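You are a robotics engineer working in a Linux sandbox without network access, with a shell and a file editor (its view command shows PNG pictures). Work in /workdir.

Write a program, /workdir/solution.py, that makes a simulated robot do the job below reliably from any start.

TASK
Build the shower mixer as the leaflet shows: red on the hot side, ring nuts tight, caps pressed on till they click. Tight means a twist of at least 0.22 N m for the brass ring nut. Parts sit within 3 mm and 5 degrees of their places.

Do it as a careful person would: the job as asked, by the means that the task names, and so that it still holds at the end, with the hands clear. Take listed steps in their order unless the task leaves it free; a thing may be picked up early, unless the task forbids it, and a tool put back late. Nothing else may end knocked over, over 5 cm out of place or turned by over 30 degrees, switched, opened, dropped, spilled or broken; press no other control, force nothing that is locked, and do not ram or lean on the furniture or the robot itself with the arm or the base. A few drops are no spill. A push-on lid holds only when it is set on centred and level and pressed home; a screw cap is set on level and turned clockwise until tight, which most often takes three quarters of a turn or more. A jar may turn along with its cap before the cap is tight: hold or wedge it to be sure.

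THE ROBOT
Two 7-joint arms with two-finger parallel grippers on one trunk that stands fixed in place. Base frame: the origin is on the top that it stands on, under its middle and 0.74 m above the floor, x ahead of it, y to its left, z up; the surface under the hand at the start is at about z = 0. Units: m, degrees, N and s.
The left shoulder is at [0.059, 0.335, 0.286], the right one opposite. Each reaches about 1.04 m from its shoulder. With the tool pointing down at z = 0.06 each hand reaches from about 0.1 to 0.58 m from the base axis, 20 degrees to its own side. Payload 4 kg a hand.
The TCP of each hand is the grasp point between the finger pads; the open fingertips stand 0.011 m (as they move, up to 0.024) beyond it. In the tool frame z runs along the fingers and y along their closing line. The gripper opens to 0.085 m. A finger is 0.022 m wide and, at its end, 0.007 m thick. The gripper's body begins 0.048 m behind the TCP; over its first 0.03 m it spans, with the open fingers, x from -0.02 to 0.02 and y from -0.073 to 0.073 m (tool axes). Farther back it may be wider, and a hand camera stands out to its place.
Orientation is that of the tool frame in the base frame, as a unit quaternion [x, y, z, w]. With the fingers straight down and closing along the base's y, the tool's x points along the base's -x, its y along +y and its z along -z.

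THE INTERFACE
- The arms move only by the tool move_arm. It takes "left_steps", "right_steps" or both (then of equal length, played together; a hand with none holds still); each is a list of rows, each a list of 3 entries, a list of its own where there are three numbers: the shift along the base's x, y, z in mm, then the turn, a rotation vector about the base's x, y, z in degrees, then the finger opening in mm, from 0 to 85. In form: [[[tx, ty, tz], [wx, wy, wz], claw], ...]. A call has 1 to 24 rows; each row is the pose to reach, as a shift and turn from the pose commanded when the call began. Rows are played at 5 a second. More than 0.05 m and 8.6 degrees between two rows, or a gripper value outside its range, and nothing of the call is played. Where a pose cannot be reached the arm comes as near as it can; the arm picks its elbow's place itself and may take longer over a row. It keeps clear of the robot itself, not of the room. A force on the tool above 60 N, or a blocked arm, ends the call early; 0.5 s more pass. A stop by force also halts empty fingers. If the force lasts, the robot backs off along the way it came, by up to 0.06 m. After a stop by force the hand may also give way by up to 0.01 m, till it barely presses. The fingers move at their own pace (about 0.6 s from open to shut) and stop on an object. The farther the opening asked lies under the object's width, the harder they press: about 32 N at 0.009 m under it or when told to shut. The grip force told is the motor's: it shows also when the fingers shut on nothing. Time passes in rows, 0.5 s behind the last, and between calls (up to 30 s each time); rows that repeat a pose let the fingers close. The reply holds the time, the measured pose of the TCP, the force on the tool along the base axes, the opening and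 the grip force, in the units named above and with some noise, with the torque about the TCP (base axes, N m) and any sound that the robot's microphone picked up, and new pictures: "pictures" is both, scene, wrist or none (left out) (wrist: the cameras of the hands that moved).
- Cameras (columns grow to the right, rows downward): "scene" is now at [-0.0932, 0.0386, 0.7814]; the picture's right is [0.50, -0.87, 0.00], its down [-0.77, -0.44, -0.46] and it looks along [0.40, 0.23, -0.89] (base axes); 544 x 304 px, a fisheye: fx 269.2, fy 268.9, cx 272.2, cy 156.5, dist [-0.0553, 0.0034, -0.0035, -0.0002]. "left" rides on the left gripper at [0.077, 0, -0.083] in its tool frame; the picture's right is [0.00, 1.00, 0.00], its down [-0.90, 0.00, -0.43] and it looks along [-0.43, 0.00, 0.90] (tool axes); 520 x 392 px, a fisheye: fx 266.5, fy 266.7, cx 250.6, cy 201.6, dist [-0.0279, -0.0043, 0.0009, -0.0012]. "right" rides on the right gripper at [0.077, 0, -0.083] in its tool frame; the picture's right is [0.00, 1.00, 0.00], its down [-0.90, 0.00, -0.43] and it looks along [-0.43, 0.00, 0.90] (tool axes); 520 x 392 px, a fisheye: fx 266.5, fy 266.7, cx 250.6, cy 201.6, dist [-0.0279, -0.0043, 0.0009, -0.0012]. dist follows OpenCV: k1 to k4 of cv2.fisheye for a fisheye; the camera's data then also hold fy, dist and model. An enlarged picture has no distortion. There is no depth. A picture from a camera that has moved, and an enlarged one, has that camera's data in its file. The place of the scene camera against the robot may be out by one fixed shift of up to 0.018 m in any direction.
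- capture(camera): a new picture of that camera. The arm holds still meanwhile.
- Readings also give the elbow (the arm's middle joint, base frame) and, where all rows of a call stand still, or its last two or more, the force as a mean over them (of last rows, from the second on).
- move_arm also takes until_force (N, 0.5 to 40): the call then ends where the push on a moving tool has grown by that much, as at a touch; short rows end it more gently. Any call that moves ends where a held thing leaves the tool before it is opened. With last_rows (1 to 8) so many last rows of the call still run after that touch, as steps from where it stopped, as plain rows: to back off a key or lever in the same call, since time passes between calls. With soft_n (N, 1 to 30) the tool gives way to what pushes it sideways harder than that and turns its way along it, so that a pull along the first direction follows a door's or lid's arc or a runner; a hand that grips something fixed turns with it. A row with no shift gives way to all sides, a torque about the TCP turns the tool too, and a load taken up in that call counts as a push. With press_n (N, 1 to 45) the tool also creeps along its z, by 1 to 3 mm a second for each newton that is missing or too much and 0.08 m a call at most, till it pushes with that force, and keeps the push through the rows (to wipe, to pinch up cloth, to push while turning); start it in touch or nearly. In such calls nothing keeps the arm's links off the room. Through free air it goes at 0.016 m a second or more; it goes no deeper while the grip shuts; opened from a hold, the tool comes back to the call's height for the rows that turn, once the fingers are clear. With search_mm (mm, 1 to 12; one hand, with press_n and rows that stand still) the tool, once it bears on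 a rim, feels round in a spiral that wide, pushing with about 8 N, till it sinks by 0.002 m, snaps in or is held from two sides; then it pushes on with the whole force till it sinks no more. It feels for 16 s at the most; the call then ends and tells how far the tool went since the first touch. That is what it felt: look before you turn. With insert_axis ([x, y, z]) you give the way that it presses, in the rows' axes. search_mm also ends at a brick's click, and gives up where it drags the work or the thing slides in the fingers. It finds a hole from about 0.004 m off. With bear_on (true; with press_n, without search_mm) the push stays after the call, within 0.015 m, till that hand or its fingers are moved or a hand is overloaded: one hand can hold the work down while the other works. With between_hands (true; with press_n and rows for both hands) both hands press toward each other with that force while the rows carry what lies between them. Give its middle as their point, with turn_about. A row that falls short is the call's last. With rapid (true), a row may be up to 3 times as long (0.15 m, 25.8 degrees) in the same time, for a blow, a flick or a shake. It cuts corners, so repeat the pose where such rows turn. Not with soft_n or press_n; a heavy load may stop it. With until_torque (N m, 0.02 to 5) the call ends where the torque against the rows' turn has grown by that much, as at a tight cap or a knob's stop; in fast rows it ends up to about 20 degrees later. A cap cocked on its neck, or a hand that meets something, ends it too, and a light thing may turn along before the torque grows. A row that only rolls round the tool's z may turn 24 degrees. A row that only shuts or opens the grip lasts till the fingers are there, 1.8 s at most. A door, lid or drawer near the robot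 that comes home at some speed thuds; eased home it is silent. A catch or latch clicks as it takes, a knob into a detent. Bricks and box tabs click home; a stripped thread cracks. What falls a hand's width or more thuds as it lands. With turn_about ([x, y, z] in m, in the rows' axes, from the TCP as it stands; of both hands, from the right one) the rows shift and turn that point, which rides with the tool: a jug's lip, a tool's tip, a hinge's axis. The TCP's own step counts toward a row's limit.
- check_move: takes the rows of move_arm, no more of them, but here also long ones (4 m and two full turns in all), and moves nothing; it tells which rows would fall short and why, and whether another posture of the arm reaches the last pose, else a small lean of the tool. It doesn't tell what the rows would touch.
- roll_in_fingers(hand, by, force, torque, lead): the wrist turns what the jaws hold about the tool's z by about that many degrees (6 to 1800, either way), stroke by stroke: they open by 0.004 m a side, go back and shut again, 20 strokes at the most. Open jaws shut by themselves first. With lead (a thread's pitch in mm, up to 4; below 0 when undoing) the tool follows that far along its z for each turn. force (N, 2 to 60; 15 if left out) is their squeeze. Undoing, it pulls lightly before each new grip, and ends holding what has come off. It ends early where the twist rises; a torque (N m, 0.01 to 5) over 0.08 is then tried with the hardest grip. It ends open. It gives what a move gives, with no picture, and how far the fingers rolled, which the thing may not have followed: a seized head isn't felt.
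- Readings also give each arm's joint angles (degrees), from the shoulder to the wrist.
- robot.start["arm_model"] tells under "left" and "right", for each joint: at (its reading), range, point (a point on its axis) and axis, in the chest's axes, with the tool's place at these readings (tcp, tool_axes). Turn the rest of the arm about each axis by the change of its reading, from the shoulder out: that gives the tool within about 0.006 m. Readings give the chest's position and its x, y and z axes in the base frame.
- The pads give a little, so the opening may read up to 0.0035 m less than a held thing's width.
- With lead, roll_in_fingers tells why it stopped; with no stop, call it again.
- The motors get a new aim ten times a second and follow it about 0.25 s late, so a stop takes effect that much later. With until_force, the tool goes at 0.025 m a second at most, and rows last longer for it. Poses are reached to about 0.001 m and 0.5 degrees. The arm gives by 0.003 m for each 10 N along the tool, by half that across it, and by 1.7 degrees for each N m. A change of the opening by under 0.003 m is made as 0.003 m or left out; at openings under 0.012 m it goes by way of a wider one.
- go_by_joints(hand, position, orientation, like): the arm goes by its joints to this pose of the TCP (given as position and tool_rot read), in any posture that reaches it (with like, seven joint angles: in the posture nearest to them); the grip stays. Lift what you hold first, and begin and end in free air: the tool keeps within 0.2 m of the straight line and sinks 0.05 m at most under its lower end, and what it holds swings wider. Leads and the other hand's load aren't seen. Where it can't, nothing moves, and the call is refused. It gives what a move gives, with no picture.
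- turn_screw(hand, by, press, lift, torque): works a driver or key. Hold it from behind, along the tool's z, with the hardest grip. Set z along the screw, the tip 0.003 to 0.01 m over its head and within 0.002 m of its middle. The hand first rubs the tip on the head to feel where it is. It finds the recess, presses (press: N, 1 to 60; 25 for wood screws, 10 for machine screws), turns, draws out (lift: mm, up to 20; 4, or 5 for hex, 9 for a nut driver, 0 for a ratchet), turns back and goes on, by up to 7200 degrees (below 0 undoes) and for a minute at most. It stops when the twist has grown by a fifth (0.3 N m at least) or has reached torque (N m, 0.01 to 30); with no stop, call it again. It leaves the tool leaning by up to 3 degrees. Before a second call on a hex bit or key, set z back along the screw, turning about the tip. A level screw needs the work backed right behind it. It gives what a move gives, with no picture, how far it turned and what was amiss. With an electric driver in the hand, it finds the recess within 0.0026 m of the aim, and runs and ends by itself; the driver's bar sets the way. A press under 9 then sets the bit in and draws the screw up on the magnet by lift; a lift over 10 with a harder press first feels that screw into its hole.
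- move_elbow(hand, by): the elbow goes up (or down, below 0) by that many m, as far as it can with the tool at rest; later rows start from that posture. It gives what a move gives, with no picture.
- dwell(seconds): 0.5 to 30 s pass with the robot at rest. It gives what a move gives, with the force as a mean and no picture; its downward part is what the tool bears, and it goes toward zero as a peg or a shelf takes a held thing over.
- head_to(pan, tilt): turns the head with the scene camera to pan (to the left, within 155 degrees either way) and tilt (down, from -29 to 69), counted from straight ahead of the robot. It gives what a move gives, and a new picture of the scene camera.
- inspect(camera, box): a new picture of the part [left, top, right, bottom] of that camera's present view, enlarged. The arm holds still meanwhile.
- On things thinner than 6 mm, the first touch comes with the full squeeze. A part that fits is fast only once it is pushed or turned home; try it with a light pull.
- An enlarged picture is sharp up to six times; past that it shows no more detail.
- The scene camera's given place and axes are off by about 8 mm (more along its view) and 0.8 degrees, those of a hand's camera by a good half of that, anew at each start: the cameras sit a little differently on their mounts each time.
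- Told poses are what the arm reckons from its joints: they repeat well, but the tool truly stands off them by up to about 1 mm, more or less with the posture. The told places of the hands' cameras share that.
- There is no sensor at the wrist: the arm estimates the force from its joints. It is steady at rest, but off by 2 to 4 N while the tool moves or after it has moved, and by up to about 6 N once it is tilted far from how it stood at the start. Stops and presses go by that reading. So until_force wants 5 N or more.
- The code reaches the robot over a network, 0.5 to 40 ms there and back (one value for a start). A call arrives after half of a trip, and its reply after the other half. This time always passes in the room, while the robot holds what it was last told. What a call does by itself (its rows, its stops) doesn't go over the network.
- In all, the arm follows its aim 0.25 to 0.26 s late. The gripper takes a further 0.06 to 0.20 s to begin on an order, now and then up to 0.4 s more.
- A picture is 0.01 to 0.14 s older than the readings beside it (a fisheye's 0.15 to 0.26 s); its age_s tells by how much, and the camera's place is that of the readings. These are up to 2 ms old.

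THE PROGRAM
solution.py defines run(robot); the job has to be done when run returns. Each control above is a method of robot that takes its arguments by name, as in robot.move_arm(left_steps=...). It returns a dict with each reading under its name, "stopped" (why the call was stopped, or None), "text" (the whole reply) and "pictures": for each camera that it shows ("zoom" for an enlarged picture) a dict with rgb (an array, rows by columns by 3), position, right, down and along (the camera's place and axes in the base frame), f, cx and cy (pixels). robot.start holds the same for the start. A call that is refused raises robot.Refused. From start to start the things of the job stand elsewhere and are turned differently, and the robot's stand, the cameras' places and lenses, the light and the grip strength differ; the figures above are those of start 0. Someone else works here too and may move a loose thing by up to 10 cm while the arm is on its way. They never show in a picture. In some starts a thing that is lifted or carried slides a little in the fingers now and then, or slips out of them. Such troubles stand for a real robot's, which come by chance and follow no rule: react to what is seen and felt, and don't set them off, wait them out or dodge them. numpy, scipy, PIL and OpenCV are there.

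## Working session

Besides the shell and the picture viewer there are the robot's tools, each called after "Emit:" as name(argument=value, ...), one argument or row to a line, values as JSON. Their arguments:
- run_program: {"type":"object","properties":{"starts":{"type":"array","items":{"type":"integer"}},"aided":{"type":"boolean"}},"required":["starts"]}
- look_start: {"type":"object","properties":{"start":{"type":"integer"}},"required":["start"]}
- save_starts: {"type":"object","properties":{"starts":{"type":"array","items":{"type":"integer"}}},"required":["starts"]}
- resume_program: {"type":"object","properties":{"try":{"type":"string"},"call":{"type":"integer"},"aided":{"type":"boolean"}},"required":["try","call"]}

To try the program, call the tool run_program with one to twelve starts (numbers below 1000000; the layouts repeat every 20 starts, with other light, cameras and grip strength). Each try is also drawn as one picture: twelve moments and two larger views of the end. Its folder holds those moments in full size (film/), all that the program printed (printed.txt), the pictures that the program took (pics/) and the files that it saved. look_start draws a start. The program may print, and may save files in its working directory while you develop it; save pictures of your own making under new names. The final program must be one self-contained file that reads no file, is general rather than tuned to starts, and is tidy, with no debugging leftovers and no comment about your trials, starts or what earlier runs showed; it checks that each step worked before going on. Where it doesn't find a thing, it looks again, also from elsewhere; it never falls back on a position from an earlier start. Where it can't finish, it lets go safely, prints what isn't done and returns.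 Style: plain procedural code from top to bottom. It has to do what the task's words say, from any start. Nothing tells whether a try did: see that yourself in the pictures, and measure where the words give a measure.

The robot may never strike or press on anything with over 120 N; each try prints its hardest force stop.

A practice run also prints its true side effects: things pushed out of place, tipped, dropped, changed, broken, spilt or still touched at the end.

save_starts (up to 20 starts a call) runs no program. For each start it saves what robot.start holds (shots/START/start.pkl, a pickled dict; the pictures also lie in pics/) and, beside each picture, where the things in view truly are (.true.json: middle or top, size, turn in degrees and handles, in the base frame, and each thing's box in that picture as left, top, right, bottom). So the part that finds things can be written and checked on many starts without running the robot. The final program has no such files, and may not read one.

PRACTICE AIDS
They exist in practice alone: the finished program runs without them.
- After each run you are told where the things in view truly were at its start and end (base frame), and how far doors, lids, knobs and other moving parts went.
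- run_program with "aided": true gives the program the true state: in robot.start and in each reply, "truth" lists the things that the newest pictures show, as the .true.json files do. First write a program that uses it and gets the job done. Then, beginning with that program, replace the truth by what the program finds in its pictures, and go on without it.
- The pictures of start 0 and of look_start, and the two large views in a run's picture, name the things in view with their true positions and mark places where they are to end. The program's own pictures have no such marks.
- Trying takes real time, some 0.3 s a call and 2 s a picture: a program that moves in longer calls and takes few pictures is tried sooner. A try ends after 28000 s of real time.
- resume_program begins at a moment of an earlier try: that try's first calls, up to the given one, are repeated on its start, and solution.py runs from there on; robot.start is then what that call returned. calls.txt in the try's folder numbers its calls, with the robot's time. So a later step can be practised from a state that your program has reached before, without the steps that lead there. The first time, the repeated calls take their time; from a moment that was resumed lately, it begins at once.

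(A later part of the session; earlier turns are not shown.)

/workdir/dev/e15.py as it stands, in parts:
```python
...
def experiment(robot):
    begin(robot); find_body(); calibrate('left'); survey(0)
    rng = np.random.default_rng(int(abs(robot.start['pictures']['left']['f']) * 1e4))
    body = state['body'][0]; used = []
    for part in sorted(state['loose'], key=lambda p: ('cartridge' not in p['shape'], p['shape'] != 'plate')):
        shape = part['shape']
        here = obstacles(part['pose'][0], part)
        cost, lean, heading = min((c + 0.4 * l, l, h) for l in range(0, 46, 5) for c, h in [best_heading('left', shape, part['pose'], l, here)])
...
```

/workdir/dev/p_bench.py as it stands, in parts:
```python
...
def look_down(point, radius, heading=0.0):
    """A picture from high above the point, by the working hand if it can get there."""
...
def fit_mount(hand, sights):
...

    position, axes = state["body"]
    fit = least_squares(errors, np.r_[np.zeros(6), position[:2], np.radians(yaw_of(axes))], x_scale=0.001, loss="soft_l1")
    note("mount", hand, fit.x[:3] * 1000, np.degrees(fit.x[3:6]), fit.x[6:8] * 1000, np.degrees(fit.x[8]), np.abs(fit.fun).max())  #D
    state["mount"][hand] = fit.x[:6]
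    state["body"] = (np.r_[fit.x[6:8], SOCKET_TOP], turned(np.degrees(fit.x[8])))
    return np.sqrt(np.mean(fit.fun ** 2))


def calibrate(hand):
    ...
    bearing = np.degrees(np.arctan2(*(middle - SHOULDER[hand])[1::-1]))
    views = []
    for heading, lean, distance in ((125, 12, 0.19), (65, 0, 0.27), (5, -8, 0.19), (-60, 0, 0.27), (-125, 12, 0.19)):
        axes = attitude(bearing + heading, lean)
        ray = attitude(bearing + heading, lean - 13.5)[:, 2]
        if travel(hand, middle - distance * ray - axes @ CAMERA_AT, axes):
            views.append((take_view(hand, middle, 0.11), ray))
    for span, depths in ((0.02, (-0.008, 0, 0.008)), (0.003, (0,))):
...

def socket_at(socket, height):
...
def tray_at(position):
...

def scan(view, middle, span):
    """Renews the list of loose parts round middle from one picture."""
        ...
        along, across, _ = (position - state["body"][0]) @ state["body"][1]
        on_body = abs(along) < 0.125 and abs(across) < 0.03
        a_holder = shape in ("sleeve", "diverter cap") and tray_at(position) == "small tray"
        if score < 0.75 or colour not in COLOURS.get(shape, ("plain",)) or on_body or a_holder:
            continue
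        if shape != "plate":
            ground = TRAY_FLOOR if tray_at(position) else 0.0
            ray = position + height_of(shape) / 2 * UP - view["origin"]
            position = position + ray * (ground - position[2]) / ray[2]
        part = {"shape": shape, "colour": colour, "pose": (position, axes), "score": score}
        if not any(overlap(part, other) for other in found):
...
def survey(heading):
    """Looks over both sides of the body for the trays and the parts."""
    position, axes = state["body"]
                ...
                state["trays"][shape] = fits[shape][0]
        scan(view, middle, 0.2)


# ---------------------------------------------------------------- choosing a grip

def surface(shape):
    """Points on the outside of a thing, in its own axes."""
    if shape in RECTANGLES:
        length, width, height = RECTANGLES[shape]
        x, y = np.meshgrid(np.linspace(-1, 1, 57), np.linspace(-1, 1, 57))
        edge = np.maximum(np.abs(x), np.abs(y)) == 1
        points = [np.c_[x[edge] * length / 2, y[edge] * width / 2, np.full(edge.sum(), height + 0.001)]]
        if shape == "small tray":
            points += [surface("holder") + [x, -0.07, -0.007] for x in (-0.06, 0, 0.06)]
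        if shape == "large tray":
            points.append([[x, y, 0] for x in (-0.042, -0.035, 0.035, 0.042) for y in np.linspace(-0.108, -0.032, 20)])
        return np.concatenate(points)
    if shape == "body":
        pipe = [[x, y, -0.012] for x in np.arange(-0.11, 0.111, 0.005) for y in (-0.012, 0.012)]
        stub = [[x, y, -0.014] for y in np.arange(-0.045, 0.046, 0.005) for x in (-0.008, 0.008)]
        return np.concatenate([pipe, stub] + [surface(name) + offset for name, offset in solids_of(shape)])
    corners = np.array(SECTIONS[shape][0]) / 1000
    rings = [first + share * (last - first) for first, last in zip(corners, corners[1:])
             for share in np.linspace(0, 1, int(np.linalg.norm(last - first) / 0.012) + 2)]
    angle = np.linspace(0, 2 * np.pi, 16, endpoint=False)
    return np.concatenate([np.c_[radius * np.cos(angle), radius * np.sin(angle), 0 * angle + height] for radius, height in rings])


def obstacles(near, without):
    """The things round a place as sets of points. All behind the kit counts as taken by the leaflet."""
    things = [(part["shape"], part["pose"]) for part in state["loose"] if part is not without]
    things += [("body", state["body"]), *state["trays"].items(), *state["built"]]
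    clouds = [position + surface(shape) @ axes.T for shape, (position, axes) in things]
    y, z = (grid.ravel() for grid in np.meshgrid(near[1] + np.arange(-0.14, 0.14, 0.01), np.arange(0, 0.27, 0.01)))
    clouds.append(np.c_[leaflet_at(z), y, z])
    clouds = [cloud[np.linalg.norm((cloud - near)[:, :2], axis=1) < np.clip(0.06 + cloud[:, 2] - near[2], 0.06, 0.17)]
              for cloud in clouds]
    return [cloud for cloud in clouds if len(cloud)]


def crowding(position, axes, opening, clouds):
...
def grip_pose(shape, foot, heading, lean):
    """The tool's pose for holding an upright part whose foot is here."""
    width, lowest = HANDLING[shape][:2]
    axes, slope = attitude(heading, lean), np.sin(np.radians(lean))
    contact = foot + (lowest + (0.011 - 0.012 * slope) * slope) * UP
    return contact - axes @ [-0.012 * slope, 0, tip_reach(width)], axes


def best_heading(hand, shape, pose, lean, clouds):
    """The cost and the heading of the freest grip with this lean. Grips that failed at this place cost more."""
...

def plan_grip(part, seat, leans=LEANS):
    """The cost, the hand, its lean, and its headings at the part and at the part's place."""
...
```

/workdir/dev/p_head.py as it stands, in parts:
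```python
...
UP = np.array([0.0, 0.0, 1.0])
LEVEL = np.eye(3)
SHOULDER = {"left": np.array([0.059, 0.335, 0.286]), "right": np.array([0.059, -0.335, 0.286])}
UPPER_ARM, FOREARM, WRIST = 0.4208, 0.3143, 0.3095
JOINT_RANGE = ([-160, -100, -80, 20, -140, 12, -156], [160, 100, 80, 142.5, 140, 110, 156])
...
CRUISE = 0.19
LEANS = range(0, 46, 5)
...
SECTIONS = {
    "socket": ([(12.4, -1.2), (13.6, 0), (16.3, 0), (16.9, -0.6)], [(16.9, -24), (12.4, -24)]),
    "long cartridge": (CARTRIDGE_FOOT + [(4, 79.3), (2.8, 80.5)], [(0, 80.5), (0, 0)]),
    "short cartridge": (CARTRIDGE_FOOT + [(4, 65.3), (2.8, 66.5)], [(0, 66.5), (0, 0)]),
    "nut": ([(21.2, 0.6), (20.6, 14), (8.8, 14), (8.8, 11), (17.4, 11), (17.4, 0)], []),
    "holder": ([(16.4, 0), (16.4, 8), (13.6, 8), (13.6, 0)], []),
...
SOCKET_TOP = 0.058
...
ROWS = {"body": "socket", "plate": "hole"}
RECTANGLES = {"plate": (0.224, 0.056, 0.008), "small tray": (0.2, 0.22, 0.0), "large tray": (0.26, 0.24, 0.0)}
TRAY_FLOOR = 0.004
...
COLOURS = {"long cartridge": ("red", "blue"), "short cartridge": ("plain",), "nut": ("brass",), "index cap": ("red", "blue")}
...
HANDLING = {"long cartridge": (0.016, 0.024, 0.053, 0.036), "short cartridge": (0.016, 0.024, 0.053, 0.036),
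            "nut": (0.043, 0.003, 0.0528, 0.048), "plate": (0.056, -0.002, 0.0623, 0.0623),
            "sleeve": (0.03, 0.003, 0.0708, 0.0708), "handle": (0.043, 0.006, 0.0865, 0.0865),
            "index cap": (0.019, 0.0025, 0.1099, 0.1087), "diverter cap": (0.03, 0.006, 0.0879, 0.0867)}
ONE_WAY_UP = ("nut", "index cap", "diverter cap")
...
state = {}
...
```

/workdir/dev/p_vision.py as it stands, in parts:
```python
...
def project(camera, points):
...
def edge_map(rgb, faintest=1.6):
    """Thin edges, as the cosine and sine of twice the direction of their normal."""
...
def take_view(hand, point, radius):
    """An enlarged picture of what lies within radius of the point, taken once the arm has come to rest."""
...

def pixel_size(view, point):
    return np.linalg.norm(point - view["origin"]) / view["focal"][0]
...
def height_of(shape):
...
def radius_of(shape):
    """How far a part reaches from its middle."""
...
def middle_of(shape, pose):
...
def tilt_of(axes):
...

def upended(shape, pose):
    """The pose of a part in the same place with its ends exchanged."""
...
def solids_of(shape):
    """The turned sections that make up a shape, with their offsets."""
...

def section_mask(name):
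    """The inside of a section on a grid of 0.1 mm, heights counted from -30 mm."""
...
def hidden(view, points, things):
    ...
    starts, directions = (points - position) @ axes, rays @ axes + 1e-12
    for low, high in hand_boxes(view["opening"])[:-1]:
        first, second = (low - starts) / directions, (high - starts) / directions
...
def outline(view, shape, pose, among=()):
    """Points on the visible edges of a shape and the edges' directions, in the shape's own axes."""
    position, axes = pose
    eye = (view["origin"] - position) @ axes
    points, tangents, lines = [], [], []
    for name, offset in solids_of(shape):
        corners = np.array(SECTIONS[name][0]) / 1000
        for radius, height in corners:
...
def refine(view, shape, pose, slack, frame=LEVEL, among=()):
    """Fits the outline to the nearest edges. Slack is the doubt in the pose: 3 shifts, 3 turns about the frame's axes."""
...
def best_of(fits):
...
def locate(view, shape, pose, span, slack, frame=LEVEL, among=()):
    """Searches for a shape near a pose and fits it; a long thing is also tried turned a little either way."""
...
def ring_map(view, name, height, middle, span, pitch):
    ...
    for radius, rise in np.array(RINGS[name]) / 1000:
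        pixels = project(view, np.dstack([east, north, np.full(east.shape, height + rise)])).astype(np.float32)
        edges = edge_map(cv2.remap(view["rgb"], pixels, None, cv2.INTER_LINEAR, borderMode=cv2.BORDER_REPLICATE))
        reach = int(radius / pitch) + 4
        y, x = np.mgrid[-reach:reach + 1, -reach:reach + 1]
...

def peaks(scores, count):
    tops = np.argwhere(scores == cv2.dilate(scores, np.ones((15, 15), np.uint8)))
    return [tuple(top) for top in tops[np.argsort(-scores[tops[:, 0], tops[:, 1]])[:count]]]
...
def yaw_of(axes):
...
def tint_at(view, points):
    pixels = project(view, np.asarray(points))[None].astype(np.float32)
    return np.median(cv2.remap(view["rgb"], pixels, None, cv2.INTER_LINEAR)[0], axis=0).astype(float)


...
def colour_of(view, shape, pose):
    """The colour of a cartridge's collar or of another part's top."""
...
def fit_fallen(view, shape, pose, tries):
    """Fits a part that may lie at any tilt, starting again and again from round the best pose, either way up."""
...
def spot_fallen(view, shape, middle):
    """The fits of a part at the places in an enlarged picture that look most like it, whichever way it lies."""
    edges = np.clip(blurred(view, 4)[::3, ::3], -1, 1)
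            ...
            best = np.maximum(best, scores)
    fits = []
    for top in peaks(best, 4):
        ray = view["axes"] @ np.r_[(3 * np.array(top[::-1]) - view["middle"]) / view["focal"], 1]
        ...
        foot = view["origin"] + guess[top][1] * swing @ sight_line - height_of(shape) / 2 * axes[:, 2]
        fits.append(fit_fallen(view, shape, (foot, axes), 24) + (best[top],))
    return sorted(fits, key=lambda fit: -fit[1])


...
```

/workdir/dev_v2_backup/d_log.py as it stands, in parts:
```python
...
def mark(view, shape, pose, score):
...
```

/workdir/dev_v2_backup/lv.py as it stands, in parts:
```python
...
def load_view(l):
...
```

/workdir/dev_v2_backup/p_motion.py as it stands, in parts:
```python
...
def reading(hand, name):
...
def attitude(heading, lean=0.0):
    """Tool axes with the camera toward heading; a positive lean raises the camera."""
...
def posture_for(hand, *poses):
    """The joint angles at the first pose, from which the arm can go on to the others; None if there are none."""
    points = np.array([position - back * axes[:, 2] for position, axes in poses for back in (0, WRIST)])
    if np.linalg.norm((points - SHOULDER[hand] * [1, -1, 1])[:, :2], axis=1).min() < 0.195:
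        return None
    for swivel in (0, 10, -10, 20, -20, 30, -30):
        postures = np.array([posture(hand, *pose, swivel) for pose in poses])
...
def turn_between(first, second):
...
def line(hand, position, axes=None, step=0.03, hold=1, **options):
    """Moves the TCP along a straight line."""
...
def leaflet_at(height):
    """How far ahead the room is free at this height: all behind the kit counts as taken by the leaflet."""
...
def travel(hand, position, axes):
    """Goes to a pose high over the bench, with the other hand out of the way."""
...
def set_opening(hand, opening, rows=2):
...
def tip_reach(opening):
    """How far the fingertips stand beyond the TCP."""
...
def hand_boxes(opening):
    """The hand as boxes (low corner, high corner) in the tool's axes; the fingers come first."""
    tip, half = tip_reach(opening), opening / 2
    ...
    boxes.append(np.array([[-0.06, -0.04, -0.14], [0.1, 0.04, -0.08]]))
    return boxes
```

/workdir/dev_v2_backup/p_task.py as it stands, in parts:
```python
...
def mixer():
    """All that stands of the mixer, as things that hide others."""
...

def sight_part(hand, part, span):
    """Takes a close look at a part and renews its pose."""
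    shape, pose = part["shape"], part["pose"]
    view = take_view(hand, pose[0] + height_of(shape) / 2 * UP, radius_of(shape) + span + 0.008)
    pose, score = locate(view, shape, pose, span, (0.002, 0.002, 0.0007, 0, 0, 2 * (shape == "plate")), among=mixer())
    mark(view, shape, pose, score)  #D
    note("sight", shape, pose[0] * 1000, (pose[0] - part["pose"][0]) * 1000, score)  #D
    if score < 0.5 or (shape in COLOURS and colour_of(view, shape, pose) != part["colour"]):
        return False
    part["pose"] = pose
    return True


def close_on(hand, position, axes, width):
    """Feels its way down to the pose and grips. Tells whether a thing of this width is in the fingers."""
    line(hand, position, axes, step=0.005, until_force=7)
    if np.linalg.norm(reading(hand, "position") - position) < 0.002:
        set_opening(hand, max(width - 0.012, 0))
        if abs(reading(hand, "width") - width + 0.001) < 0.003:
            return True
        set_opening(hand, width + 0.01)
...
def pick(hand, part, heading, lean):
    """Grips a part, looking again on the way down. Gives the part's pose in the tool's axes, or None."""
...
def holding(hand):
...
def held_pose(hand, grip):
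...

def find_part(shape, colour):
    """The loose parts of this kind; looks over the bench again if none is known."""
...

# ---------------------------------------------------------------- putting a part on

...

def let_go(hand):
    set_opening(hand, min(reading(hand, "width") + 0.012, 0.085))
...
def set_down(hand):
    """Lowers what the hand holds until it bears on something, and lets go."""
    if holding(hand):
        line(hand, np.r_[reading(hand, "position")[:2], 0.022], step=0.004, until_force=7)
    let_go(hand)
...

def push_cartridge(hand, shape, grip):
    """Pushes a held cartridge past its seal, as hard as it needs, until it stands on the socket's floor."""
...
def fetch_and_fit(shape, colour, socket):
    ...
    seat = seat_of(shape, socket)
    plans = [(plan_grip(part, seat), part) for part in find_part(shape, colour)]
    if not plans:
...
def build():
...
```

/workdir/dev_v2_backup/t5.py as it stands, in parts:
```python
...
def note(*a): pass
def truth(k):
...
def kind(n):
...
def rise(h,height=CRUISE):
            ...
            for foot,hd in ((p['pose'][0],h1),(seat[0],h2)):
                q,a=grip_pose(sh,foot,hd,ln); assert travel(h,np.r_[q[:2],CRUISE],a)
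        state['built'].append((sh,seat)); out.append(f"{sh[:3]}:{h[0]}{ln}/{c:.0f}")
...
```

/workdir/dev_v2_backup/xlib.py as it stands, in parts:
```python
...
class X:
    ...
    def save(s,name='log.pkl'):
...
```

View /workdir/v/a.png

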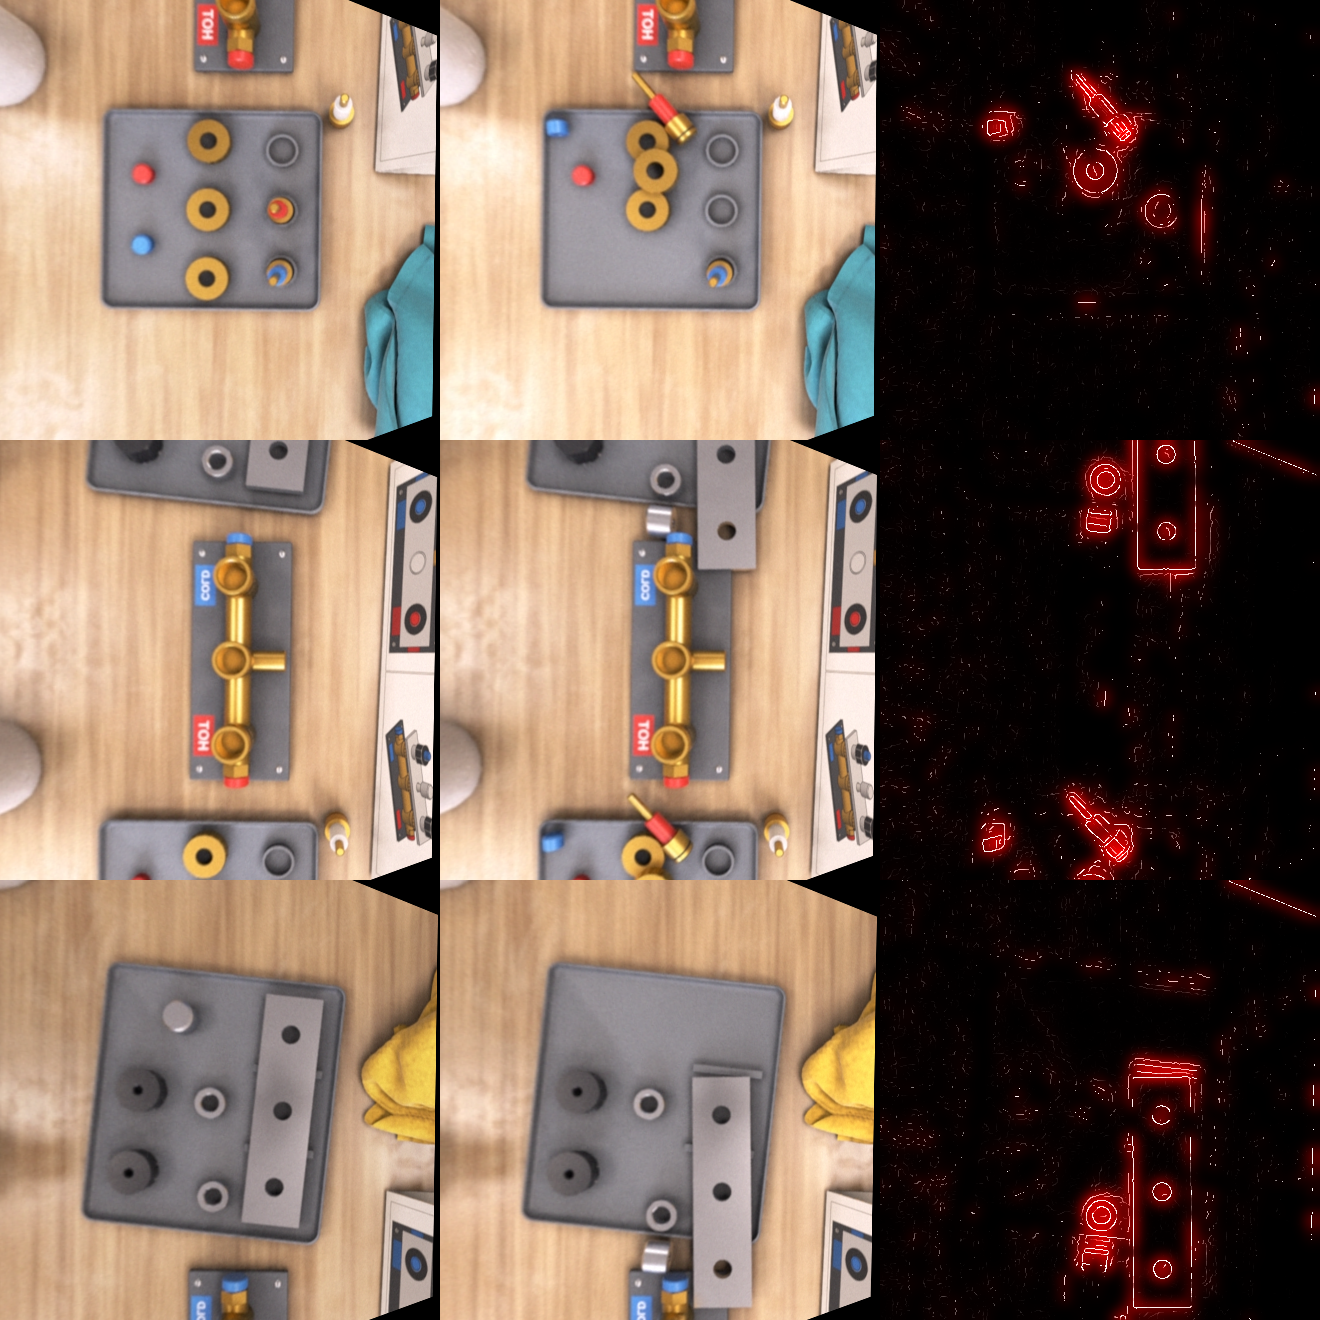

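```bash
cd /workdir; cat > dev/t12.py <<'E'
import sys; sys.path.insert(0,'/workdir/dev')
from lv import *
from collections import defaultdict
R=defaultdict(list)
for d in sorted(glob.glob('runs/026_start*')):
    V=pickle.load(open(d+'/log.pkl','rb'))['views']
    for k,l in enumerate(V):
        if len(l['fits'])==1:
            shape,pose,sc=l['fits'][0]
            if pose[0][2]<0.03 and shape in SECTIONS and sc>0.5:
                v=load_view(l); sl=(0.002,0.002,0.0007,0,0,0)
                a=refine(v,shape,pose,sl)[1]
                b=refine(v,shape,upended(shape,pose),sl)[1] if shape in ONE_WAY_UP else 0
                R[shape].append((sc,a,b))
for s,r in R.items():
    r=np.array(r); print(s,len(r),'old',r[:,0].min().round(2),r[:,0].mean().round(2),'new',r[:,1].min().round(2),r[:,1].mean().round(2),'margin',np.sort(r[:,1]-r[:,2])[:4].round(2),(r[:,1]-r[:,2]).mean().round(2))
from t5 import kind
for s in (2,14):
  for k,l in enumerate(pickle.load(open(f'runs/027_start{s}/log.pkl','rb'))['views']):
    if l.get('kind')=='close' and kind(l['truth']['name'])[0] in ONE_WAY_UP and (l['truth']['tilt'] or 0)>150:
        t=l['truth']; shape=kind(t['name'])[0]; v=load_view(l); p=(np.array(t['centre'])-height_of(shape)/2*UP,LEVEL); sl=(0.002,0.002,0.0007,0,0,0)
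        p,a=locate(v,shape,p,0.012,sl); print(s,k,shape,t['tilt'],round(a,2),round(refine(v,shape,upended(shape,p),sl)[1],2))
E
python3 dev/t12.py
```

```text
long cartridge 40 old 0.7 0.76 new 0.7 0.77 margin [0.7  0.71 0.72 0.73] 0.77
short cartridge 20 old 0.7 0.75 new 0.7 0.75 margin [0.7  0.72 0.73 0.73] 0.75
nut 65 old 0.74 0.78 new 0.72 0.77 margin [0.52 0.54 0.54 0.54] 0.59
sleeve 40 old 0.66 0.74 new 0.66 0.72 margin [0.66 0.66 0.67 0.69] 0.72
handle 41 old 0.68 0.76 new 0.68 0.76 margin [0.68 0.69 0.7  0.7 ] 0.76
index cap 42 old 0.76 0.84 new 0.77 0.84 margin [0.2  0.2  0.21 0.21] 0.25
diverter cap 20 old 0.69 0.75 new 0.69 0.75 margin [0.14 0.15 0.16 0.16] 0.17
2 46 nut 180 0.5 0.29
2 53 nut 180 0.57 0.63
14 37 diverter cap 180 0.5 0.71
```

```bash
cd /workdir; python3 - <<'E'
import re
def sub(f, a, b, n=1):
    s=open(f).read(); assert s.count(a)>=1, (f,a); 
    if n==1: assert s.count(a)==1, (f,a,s.count(a))
    open(f,'w').write(s.replace(a,b))
V,B,T,M,H=('dev/p_%s.py'%n for n in ('vision','bench','task','motion','head'))
# --- vision
sub(V,'''def pixel_size(view, point):''','''def picture_at(view, points):
    """What the picture shows at a grid of points."""
    pixels = project(view, points).astype(np.float32)
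    return cv2.remap(view["rgb"], pixels, None, cv2.INTER_LINEAR, borderMode=cv2.BORDER_REPLICATE)


def pixel_size(view, point):''')
sub(V,'''        pixels = project(view, np.dstack([east, north, np.full(east.shape, height + rise)])).astype(np.float32)
        edges = edge_map(cv2.remap(view["rgb"], pixels, None, cv2.INTER_LINEAR, borderMode=cv2.BORDER_REPLICATE))
''','''        edges = edge_map(picture_at(view, np.dstack([east, north, np.full(east.shape, height + rise)])))
''')
sub(V,'''    pixels = project(view, np.asarray(points))[None].astype(np.float32)
    return np.median(cv2.remap(view["rgb"], pixels, None, cv2.INTER_LINEAR)[0], axis=0).astype(float)
''','''    return np.median(picture_at(view, np.asarray(points)[None])[0], axis=0).astype(float)
''')
sub(V,'''    position, axes = pose
    if "cartridge" in shape:
        toward''','''    position, axes = pose
    if shape == "plate":
        return "plain"
    if "cartridge" in shape:
        toward''')
sub(V,'''def peaks(scores, count):
    tops = np.argwhere(scores == cv2.dilate(scores, np.ones((15, 15), np.uint8)))''','''def peaks(scores, count, apart=7):
    tops = np.argwhere(scores == cv2.dilate(scores, np.ones((2 * apart + 1, 2 * apart + 1), np.uint8)))''')
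sub(V,'''    """The fits of a part at the places in an enlarged picture that look most like it, whichever way it lies."""''','''    """The fits of a part at the places near middle that look most like it, whichever way it lies."""''')
sub(V,'''    fits = []
    for top in peaks(best, 4):''','''    off_middle = np.linalg.norm(3 * np.indices(best.shape)[::-1].T.swapaxes(0, 1) - project(view, middle), axis=2)
    fits = []
    for top in peaks(best * (off_middle * pixel_size(view, middle) < radius_of(shape) + 0.012), 4):''')
sub(V,'''        fits.append(fit_fallen(view, shape, (foot, axes), 24) + (best[top],))
    return sorted(fits, key=lambda fit: -fit[1])
''','''        fits.append(fit_fallen(view, shape, (foot, axes), 24))
    return fits


def new_edges(first, view, ground):
    """How much a picture shows round each point of a grid that an earlier one from the same place did not."""
    before, now = (edge_map(picture_at(one, ground), 3) for one in (first, view))
    kept = np.max([(np.roll(before, (i, j), (0, 1)) * now).sum(2) for i in (-1, 0, 1) for j in (-1, 0, 1)], axis=0)
    return cv2.GaussianBlur(np.maximum((now ** 2).sum(2) - 1.5 * kept, 0), (0, 0), 7)
''')
sub(V,'''def upended(shape, pose):''','''def lowest_of(shape, pose):
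    return (pose[0] + surface(shape) @ pose[1].T)[:, 2].min() - 0.009 * (shape == "plate")


def upended(shape, pose):''')
E
cat > dev/t13.py <<'E'
import sys; sys.path.insert(0,'/workdir/dev')
from lv import *
from t5 import kind
for s in (2,6,13):
  V=pickle.load(open(f'runs/024_start{s}/log.pkl','rb'))['views']
  T=pickle.load(open(f'runs/024_start{s}/truth.pkl','rb'))
  def flat(x):
    if isinstance(x,dict): 
        if 'name' in x: yield x
    elif isinstance(x,(list,tuple)):
        for y in x: yield from flat(y)
  T={t['name']+str(np.round(t['centre'],2)):t for t in flat(T)}
  for a,b in zip(V[6:9],V[-3:]):
    va,vb=load_view(a),load_view(b); m=a['point']
    steps=np.arange(-0.22,0.22,0.001); g=np.stack(np.meshgrid(m[0]+steps,m[1]+steps,0.01),-1)[:,:,0]
    c=new_edges(va,vb,g); out=[]
    for top in peaks(c,8,20):
        t=min(T.values(),key=lambda t:np.hypot(*(np.array(t['centre'])-g[top])[:2]))
        d=np.hypot(*(np.array(t['centre'])-g[top])[:2])
        out.append(f"{c[top]:.2f}"+(f":{t['name'][:9]}{d*1000:.0f}" if d<0.05 else ''))
    print(s,' '.join(out))
E
python3 dev/t13.py
```

```text
2 0.18:brass rin16 0.18:white mix25 0.14:blue inde17 0.12:brass rin19 0.10:brass rin24 0.05:red index9 0.03:blue mixe41 0.02
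2 0.18:brass rin16 0.16:white mix22 0.15:blue inde2 0.14:chrome sl6 0.14:chrome sl8 0.13:chrome co20 0.11:brass rin20 0.10
2 0.13:chrome sl8 0.13:chrome sl11 0.11:chrome sl49 0.11 0.09 0.09:black flu15 0.09:trim tray38 0.08:chrome co19
6 0.18:red mixer30 0.15:red mixer24 0.12:blue inde6 0.10:brass rin6 0.07 0.07 0.04 0.03:red index7
6 0.17:brass rin32 0.13:red mixer12 0.13:blue inde1 0.12:chrome sl7 0.12:chrome di3 0.10 0.10:chrome co8 0.10
6 0.14:chrome di7 0.14:chrome sl10 0.13 0.09 0.09:chrome co6 0.08 0.07 0.07
13 0.17:brass rin12 0.14:red mixer15 0.13:red mixer35 0.06 0.04 0.04 0.04 0.03
13 0.20:blue inde11 0.19:brass rin16 0.16:chrome sl8 0.13:red mixer17 0.12:white mix23 0.12:chrome co7 0.10 0.10:white mix28
13 0.16:chrome sl8 0.14 0.13 0.13 0.12 0.10 0.10:black flu19 0.10:trim tray22
```

```bash
cd /workdir; ls runs/026_start29/ runs/026_start29/film | head -40; python3 -c "
from PIL import Image
import glob
f=sorted(glob.glob('runs/026_start29/film/*'))[5]; im=Image.open(f); print(f,im.size); im.save('v/b.png')"
```

```text
runs/026_start29/:
calls.txt
film
film.png
log.pkl
log.txt
pics
printed.txt
solution.py

runs/026_start29/film:
00_0s.png
01_29s.png
02_69s.png
03_96s.png
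04_123s.png
05_165s.png
06_229s.png
07_286s.png
08_429s.png
09_598s.png
10_881s.png
11_1007s.png
runs/026_start29/film/05_165s.png (640, 400)
```

View /workdir/v/b.png

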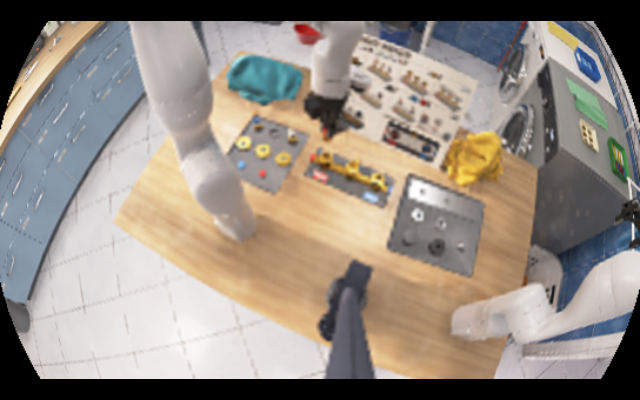

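```bash
cd /workdir; cat > dev/ed.py <<'E'
def sub(f, a, b, n=1):
    s=open(f).read(); assert s.count(a)>=1, (f,a)
    if n==1: assert s.count(a)==1, (f,a,s.count(a))
    open(f,'w').write(s.replace(a,b))
def cut(f, a, b):
    s=open(f).read(); i=s.index(a); j=s.index(b,i); open(f,'w').write(s[:i]+s[j:]); return s[i:j]
V,B,T,M,H=('/workdir/dev/p_%s.py'%n for n in ('vision','bench','task','motion','head'))
E
python3 dev/t5.py 11 0 1 2 6 > /tmp/plans_before.txt 2>&1
python3 - <<'E'
exec(open('/workdir/dev/ed.py').read())
sub(H,'''UPPER_ARM, FOREARM''','''HEAD_POLE = np.array([-0.03, 0.0, 0.0])
UPPER_ARM, FOREARM''')
sub(H,'''"small tray": (0.2, 0.22, 0.0), "large tray": (0.26, 0.24, 0.0)}''','''"foot plate": (0.24, 0.1, 0.004),
              "small tray": (0.2, 0.22, 0.0), "large tray": (0.26, 0.24, 0.0)}''')
sub(M,'''    points = np.array([position - back * axes[:, 2] for position, axes in poses for back in (0, WRIST)])
    if np.linalg.norm((points - SHOULDER[hand] * [1, -1, 1])[:, :2], axis=1).min() < 0.195:
        return None
''','''    points = np.array([position - back * axes[:, 2] for position, axes in poses for back in (0, WRIST / 2, WRIST)])
    for column, room in ((SHOULDER[hand] * [1, -1, 1], 0.195), (HEAD_POLE, 0.14)):
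        if np.linalg.norm((points - column)[:, :2], axis=1).min() < room:
            return None
''')
sub(M,'''the fingers come first."""''','''the camera's mount and the wrist come last."""''')
sub(M,'''    return boxes''','''    boxes.append(np.array([[-0.045, -0.045, -WRIST - 0.05], [0.045, 0.045, -0.14]]))
    return np.array(boxes)''')
sub(V,'hand_boxes(view["opening"])[:-1]','hand_boxes(view["opening"])[:-2]')
surface=cut(B,'def surface(shape):','def obstacles(')
surface=surface.replace('''points = [np.c_[x[edge] * length / 2, y[edge] * width / 2, np.full(edge.sum(), height + 0.001)]]''','''points = [np.c_[x[edge] * length / 2, y[edge] * width / 2, np.full(edge.sum(), z)] for z in {0, height}]''')
surface=surface.replace('''        return np.concatenate([pipe, stub] + [surface(name) + offset for name, offset in solids_of(shape)])''','''        sockets = [surface(name) + offset for name, offset in solids_of(shape)]
        return np.concatenate([pipe, stub, surface("foot plate") - SOCKET_TOP * UP] + sockets)''')
cut(V,'def lowest_of(','def upended(')
sub(V,'def section_mask(name):',surface+'''def lowest_of(shape, pose):
    return (pose[0] + surface(shape) @ pose[1].T)[:, 2].min()


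def section_mask(name):''')
cut(B,'def obstacles(','def plan_grip(')
sub(B,'def plan_grip(','''def obstacles(near, without, room=0.06):
    """The things round a place as sets of points. All behind the kit counts as taken by the leaflet."""
    things = [(part["shape"], part["pose"]) for part in state["loose"] if part is not without]
    things += [("body", state["body"]), *state["trays"].items(), *state["built"]]
    clouds = [position + surface(shape) @ axes.T for shape, (position, axes) in things]
    y, z = np.meshgrid(near[1] + np.arange(-room - 0.08, room + 0.08, 0.01), np.arange(0, 0.27, 0.01))
    clouds.append(np.c_[leaflet_at(z.ravel()), y.ravel(), z.ravel()])
    clouds = [cloud[np.linalg.norm((cloud - near)[:, :2], axis=1) < room + np.clip(cloud[:, 2] - near[2], 0, 0.11)]
              for cloud in clouds]
    return [cloud for cloud in clouds if len(cloud)]


def crowding(position, axes, boxes, clouds):
    """Grows as boxes that ride with the tool come near the things; above 100 they would touch one."""
    if not clouds:
        return 0.0
    local, boxes = ((np.concatenate(clouds) - position) @ axes).astype(np.float32), boxes.astype(np.float32)
    outside = np.maximum(np.maximum(boxes[:, :1] - local, local - boxes[:, 1:]), 0)
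    gaps = np.sqrt((outside ** 2).sum(2).min(0))
    gaps = np.minimum.reduceat(gaps, np.cumsum([0] + [len(cloud) for cloud in clouds[:-1]]))
    return float(np.sum(40 * np.exp(-gaps / 0.004) + 100 * (gaps < 0.001)))


def pose_cost(hand, position, axes, boxes, clouds):
    """How awkward it is to come down to this pose from above; endless if the arm cannot."""
    joints = posture_for(hand, (np.r_[position[:2], CRUISE], axes), (position - 0.004 * UP, axes))
    if joints is None:
        return np.inf
    return crowding(position, axes, boxes, clouds) + (joints[6] / 100) ** 2 + abs(joints[2]) / 10


def grip_pose(shape, pose, turn, lean):
    """The tool's pose for holding a part, turned and leaning so in the part's own axes, and whether the pads get enough of it."""
    width, lowest = HANDLING[shape][:2]
    axes, slope = pose[1] @ attitude(turn, lean), np.sin(np.radians(lean))
    if tilt_of(pose[1]) < 0.01 and lean in LEANS:
        lowest = max(lowest, ground_at(pose[0]) + 0.002 - pose[0][2])
        contact = pose[0] + (lowest + (0.011 - 0.012 * slope) * slope) * UP
        return contact - axes @ [-0.012 * slope, 0, tip_reach(width)], axes, True
    waist = pose[0] + 0.04 * pose[1][:, 2] if "cartridge" in shape else middle_of(shape, pose)
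    position = waist - (tip_reach(width) - 0.009) * axes[:, 2]
    underside = position[2] + (hand_boxes(width + 0.01) * axes[2]).min(1).sum(1).min()
    lift = max(lowest_of(shape, pose) + 0.002 - underside, 0)
    return position + lift * UP, axes, lift < 0.01 and (shape == "plate" or abs(axes[2, 1]) < 0.3)


def failures_at(place):
    return [(hand, heading) for hand, spot, heading in state["failed"] if np.hypot(*(spot - place)[:2]) < 0.01]


def best_heading(hand, shape, pose, lean, clouds):
    """The cost and the heading of the freest grip with this lean. Grips that failed at this place cost more."""
    failed = [heading for who, heading in failures_at(pose[0]) if who == hand]
    choices = [(np.inf, 0.0)]
    for turn in (0, 180) if shape == "plate" else np.arange(0, 360, 7.5):
        position, axes, enough = grip_pose(shape, pose, turn, lean)
        if enough:
            heading = yaw_of(pose[1]) + turn
            cost = pose_cost(hand, position, axes, hand_boxes(HANDLING[shape][0] + 0.01), clouds)
            choices.append((cost + sum(15 + 40 * np.cos(np.radians(heading - other)) ** 8 for other in failed), heading))
    return min(choices)


def plan_grip(''')
open(B,'a').write('''

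def plan_turn(part):
    """The cost, the hand, its lean and heading on a fallen part, and the lean that stands the part up or else lays it on its side."""
    shape = part["shape"]
    releases, stands = (np.arange(-30, 81, 10), 12) if "cartridge" in shape else (np.arange(-30, 61, 10), 35)
    clouds = obstacles(part["pose"][0], part, 0.2)
    plans = []
    for lean in [0] if shape == "plate" else range(-180, 180, 10):
        tilts = np.abs((lean - releases + 180) % 360 - 180)
        costs = np.minimum(15 * (tilts / stands) ** 4, 80 + 3 * np.abs(tilts - 90)) + 0.2 * np.abs(releases)
        for hand in SHOULDER:
            cost, heading = best_heading(hand, shape, part["pose"], lean, clouds)
            plans.append((cost + costs.min(), hand, lean, heading, releases[costs.argmin()]))
    note("turn", shape, part["pose"][0], tilt_of(part["pose"][1]), sorted(plans)[:3])  #D
    return min(plans)


def plan_release(hand, shape, grip, lean):
    """Tool poses with this lean in which the held part bears on the bare bench before the body, the freest first."""
    points = grip[0] + surface(shape) @ grip[1].T
    boxes = np.concatenate([hand_boxes(HANDLING[shape][0] + 0.012), [[points.min(0), points.max(0)]]])
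    plans = []
    for ahead in (-0.1, -0.125):
        for aside in np.arange(-0.12, 0.121, 0.04):
            spot = np.r_[state["body"][0][:2] + [ahead, aside], 0]
            clouds = obstacles(spot, None, 0.2)
            for heading in range(0, 360, 15):
                axes = attitude(heading, lean)
                pose = (axes @ grip[0], axes @ grip[1])
                position = spot - np.r_[middle_of(shape, pose)[:2], lowest_of(shape, pose)]
                plans.append((pose_cost(hand, position, axes, boxes, clouds) + 20 * abs(spot[1]), position, axes))
    plans.sort(key=lambda plan: plan[0])
    note("release", [(plan[0], plan[1], yaw_of(plan[2]) + 180) for plan in plans[:2]])  #D
    return [plan[1:] for plan in plans if plan[0] < 100]
''')
# finding
sub(B,'''def scan(view, middle, span):''','''def ground_at(position):
    return TRAY_FLOOR if tray_at(position) else 0.0


def may_be(shape, colour, position):
    """Rules out finds of the wrong colour, and the small tray's holders, which look like sleeves."""
    a_holder = shape in ("sleeve", "diverter cap") and tray_at(position) == "small tray"
    return colour in COLOURS.get(shape, ("plain",)) and not a_holder


def scan(view, middle, span):''')
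sub(B,'''        on_body = abs(along) < 0.125 and abs(across) < 0.03
        a_holder = shape in ("sleeve", "diverter cap") and tray_at(position) == "small tray"
        if score < 0.75 or colour not in COLOURS.get(shape, ("plain",)) or on_body or a_holder:
            continue
        if shape != "plate":
            ground = TRAY_FLOOR if tray_at(position) else 0.0
            ray = position + height_of(shape) / 2 * UP - view["origin"]
            position = position + ray * (ground - position[2]) / ray[2]
''','''        if score < 0.75 or not may_be(shape, colour, position) or (abs(along) < 0.125 and abs(across) < 0.03):
            continue
        if shape != "plate":
            ray = position + height_of(shape) / 2 * UP - view["origin"]
            position = position + ray * (ground_at(position) - position[2]) / ray[2]
''')
sub(B,'''    position, axes = state["body"]
    for side in (0.27, 0.0, -0.29):
        middle = position + [-0.02, side, 0]
        view = look_down(middle, 0.21, heading)
''','''    views = []
    for side in (0.27, 0.0, -0.29):
        middle = state["body"][0] + [-0.02, side, 0]
        view = look_down(middle, 0.21, heading)
        views.append((view, np.r_[middle[:2], 0.02]))
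''')
sub(B,'''    """Looks over both sides of the body for the trays and the parts."""''','''    """Looks over both sides of the body for the trays and the parts. Gives the pictures and their middles."""''')
sub(B,'''        scan(view, middle, 0.2)
''','''        scan(view, middle, 0.2)
    return views


def changed_places():
    """The places where the bench looks other than it did at first, the most changed first."""
    steps, changes = np.arange(-0.22, 0.22, 0.001), []
    for first, middle in state["overviews"]:
        travel(first["hand"], *first["tool"])
        set_opening(first["hand"], min(first["opening"], 0.085))
        ground = np.stack(np.meshgrid(middle[0] + steps, middle[1] + steps, 0.01), -1)[:, :, 0]
        change = new_edges(first, take_view(first["hand"], middle, 0.21), ground)
        changes += [(change[top], ground[top]) for top in peaks(change, 10, 20) if change[top] > 0.06]
    places = []
    for _, place in sorted(changes, key=lambda change: -change[0]):
        if all(np.linalg.norm(place - other) > 0.015 for other in places):
            places.append(place)
    note("changed", [(place * 1000).round()[:2] for place in places])  #D
    return places


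def find_fallen(shape, colour, places):
    """Looks closely at one place after another for a part that may lie any way up."""
    taken = [middle_of(*thing) for thing in state["built"]] + [socket_at(k, 0.036) for k in np.arange(-1.6, 1.61, 0.1)]
    best = (None, 0.45)
    for place in places:
        view = look_down(place, 2 * radius_of(shape) + 0.02)
        for pose, score in spot_fallen(view, shape, place):
            middle = middle_of(shape, pose)
            free = -0.005 < middle[2] < 0.13 and np.linalg.norm(taken - middle, axis=1).min() > 0.012
            mark(view, shape, pose, score)  #D
            note("fallen", middle * 1000, tilt_of(pose[1]), score, free, colour_of(view, shape, pose)) if score > 0.4 else None  #D
            if free and colour_of(view, shape, pose) == colour and may_be(shape, colour, middle):
                best = best_of([best, (pose, score)])
        if best[1] > 0.7:
            break
    if best[0] is None:
        return None
    either_way = shape not in ONE_WAY_UP and "cartridge" not in shape
    return {"shape": shape, "colour": colour, "pose": upended(shape, best[0]) if either_way and tilt_of(best[0][1]) > 90 else best[0]}
''')
# task
cut(T,'def sight_part(','def close_on(')
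sub(T,'def close_on(','''def sight_part(hand, part, span):
    """Takes a close look at a part and renews its pose. Tells whether it is there and lies the way it was thought to."""
    shape, before = part["shape"], part["pose"]
    view = take_view(hand, middle_of(shape, before), radius_of(shape) + span + 0.008)
    slack = (0.002, 0.002, 0.0007, 0, 0, 2 * (shape == "plate"))
    pose, score = locate(view, shape, before, span, slack, among=mixer())
    if tilt_of(before[1]) > 0.01:
        pose, score = fit_fallen(view, shape, pose, 16)
    elif shape in ONE_WAY_UP and locate(view, shape, upended(shape, before), span, slack, among=mixer())[1] > score:
        note("upside down")  #D
        return False
    mark(view, shape, pose, score)  #D
    note("sight", shape, pose[0] * 1000, (pose[0] - before[0]) * 1000, tilt_of(pose[1]), score)  #D
    if score < 0.5 or (shape in COLOURS and colour_of(view, shape, pose) != part["colour"]):
        return False
    part["pose"] = pose
    return np.linalg.norm(turn_between(before[1], pose[1])) < 15


def close_on(''')
sub(T,'''    width, lowest = HANDLING[shape][:2]
    turn = heading - yaw_of(part["pose"][1])
    above = height_of(shape) - lowest + 0.01

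    def aim(height):
        position, axes = grip_pose(shape, part["pose"][0], yaw_of(part["pose"][1]) + turn, lean)
''','''    width, lowest = HANDLING[shape][:2]
    turn = heading - yaw_of(part["pose"][1])
    above = 0.05 if tilt_of(part["pose"][1]) > 30 else height_of(shape) - lowest + 0.01

    def aim(height):
        position, axes, _ = grip_pose(shape, part["pose"], turn, lean)
''')
cut(T,'def find_part(','# ---------------------------------------------------------------- putting')
letgo=cut(T,'def let_go(','def push_cartridge(')
sub(T,'# ---------------------------------------------------------------- putting',letgo+'''def stand_down(hand, shape, grip, lean):
    """Sets the held part down on the bare bench with the tool at this lean. Gives the place where it lets go."""
    rise(hand)
    for position, axes in plan_release(hand, shape, grip, lean)[:6]:
        if holding(hand) and travel(hand, np.r_[position[:2], CRUISE], axes):
            line(hand, position + 0.03 * UP, axes)
            line(hand, position - 0.004 * UP, axes, step=0.004, until_force=7)
            if reading(hand, "position")[2] < position[2] + 0.008:
                break
    place = np.r_[middle_of(shape, held_pose(hand, grip))[:2], 0.01]
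    set_down(hand)
    return place


def forget(part):
    state["loose"] = [other for other in state["loose"] if other is not part]


def look_round(point):
    scan(look_down(point, 0.17), np.r_[point[:2], 0], 0.16)


def known_parts(shape, colour):
    return [part for part in state["loose"] if (part["shape"], part["colour"]) == (shape, colour)]


def stand_up(shape, colour):
    """Looks for a part that has fallen over or lies badly, and turns it until it stands on the bare bench."""
    doubtful = known_parts(shape, colour)
    for part in doubtful:
        forget(part)
    part = find_fallen(shape, colour, [middle_of(shape, part["pose"]) for part in doubtful] + changed_places())
    for _ in range(6):
        if part is None:
            return
        state["loose"] = [other for other in state["loose"] if np.hypot(*(other["pose"][0] - middle_of(shape, part["pose"]))[:2]) > 0.012]
        cost, hand, lean, heading, release = plan_turn(part)
        grip = pick(hand, part, heading, lean) if np.isfinite(cost) else None
        if grip:
            part = find_fallen(shape, colour, [stand_down(hand, shape, grip, release)])
            if part and tilt_of(part["pose"][1]) < 15:
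                state["failed"] = []
                look_round(part["pose"][0])
                return


def find_parts(shape, colour):
    """The loose parts of this kind that stand ready. If none is known, looks again, also for one that has fallen."""
    def ready():
        return [part for part in known_parts(shape, colour) if len(failures_at(part["pose"][0])) < 3]

    for heading in (0, 70, -70):
        if not ready():
            survey(heading)
        if not ready():
            stand_up(shape, colour)
    return ready()


# ---------------------------------------------------------------- putting''')
sub(T,'for part in find_part(shape, colour)]','for part in find_parts(shape, colour)]')
sub(T,'''        survey(0)
        build()''','''        state["overviews"] = survey(0)
        build()''')
sub(T,'''np.r_[reading(hand, "position")[:2], 0.022]''','''np.r_[reading(hand, "position")[:2], 0.012]''')
sub('/workdir/dev/t5.py','q,a=grip_pose(sh,foot,hd,ln)','q,a,_=grip_pose(sh,(foot,LEVEL),hd,ln)')
E
python3 dev/t5.py 11 0 1 2 6 > /tmp/plans_after.txt 2>&1; cat /tmp/plans_before.txt /tmp/plans_after.txt
```

```text
11 lon:r5/23 sho:r10/24 lon:l0/26 nut:l20/23 nut:l15/21 nut:l30/28 pla:l0/12 sle:l5/14 sle:l30/41 han:l0/2 han:l0/2 ind:l30/41 ind:l25/35 div:r15/19 | t 226 via 13 low [ 0. -3.] 10 cpu 14
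0 lon:l0/22 sho:l0/25 lon:l0/22 nut:l0/17 nut:l0/12 nut:r20/20 pla:r5/28 sle:r0/9 sle:r0/9 han:r0/2 han:r0/2 ind:l15/38 ind:l10/25 div:l0/1 | t 172 via 7 low [ 0. -1.] -27 cpu 12
1 lon:l0/28 sho:l0/22 lon:l0/22 nut:r20/21 nut:r5/12 nut:r35/25 pla:r35/56 sle:r0/8 sle:r0/9 han:r0/2 han:l0/5 ind:l25/36 ind:l15/33 div:l0/1 | t 187 via 14 low [ 0. -1.] -27 cpu 13
2 lon:l0/22 sho:l0/26 lon:l0/22 nut:l10/18 nut:r0/10 nut:r15/16 pla:r20/24 sle:r0/10 sle:r5/12 han:r0/5 han:l0/6 ind:l25/36 ind:l25/35 div:l0/1 | t 179 via 10 low [-0.  0.] -19 cpu 13
6 lon:l0/22 sho:l0/26 lon:l0/22 nut:l0/17 nut:l5/10 nut:r20/20 pla:r0/15 sle:r0/8 sle:r0/9 han:r0/2 han:r0/2 ind:l15/38 ind:l10/25 div:l0/1 | t 171 via 7 low [ 0. -1.] -26 cpu 12
11 lon:r5/23 sho:r10/24 lon:l0/26 nut:l20/23 nut:l15/21 nut:l25/28 pla:l0/11 sle:l5/13 sle:l30/40 han:l0/2 han:l0/2 ind:l30/41 ind:l25/35 div:r15/19 | t 212 via 12 low [ 0. -3.] 10 cpu 16
0 lon:l0/22 sho:l0/25 lon:l0/22 nut:l0/17 nut:l0/12 nut:r20/20 pla:r5/26 sle:r0/9 sle:r0/9 han:r0/2 han:r0/1 ind:l15/38 ind:l10/25 div:l0/1 | t 172 via 7 low [ 0. -1.] -27 cpu 13
1 lon:l0/27 sho:l0/22 lon:l0/22 nut:r20/21 nut:r5/12 nut:r35/25 pla:r0/37 sle:r0/8 sle:r0/9 han:r0/2 han:l0/5 ind:l25/36 ind:l15/33 div:l0/1 | t 165 via 13 low [0. 0.] -27 cpu 15
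2 lon:l0/22 sho:l0/26 lon:l0/22 nut:l10/18 nut:r0/10 nut:r15/16 pla:r20/24 sle:r0/9 sle:r5/12 han:r0/5 han:l0/6 ind:l25/36 ind:l25/35 div:l0/1 | t 179 via 10 low [-0.  0.] -19 cpu 14
6 lon:l0/22 sho:l0/26 lon:l0/22 nut:l0/17 nut:l5/10 nut:r20/20 pla:r0/15 sle:r0/8 sle:r0/9 han:r0/2 han:r0/2 ind:l15/38 ind:l10/25 div:l0/1 | t 171 via 7 low [ 0. -1.] -26 cpu 13
```

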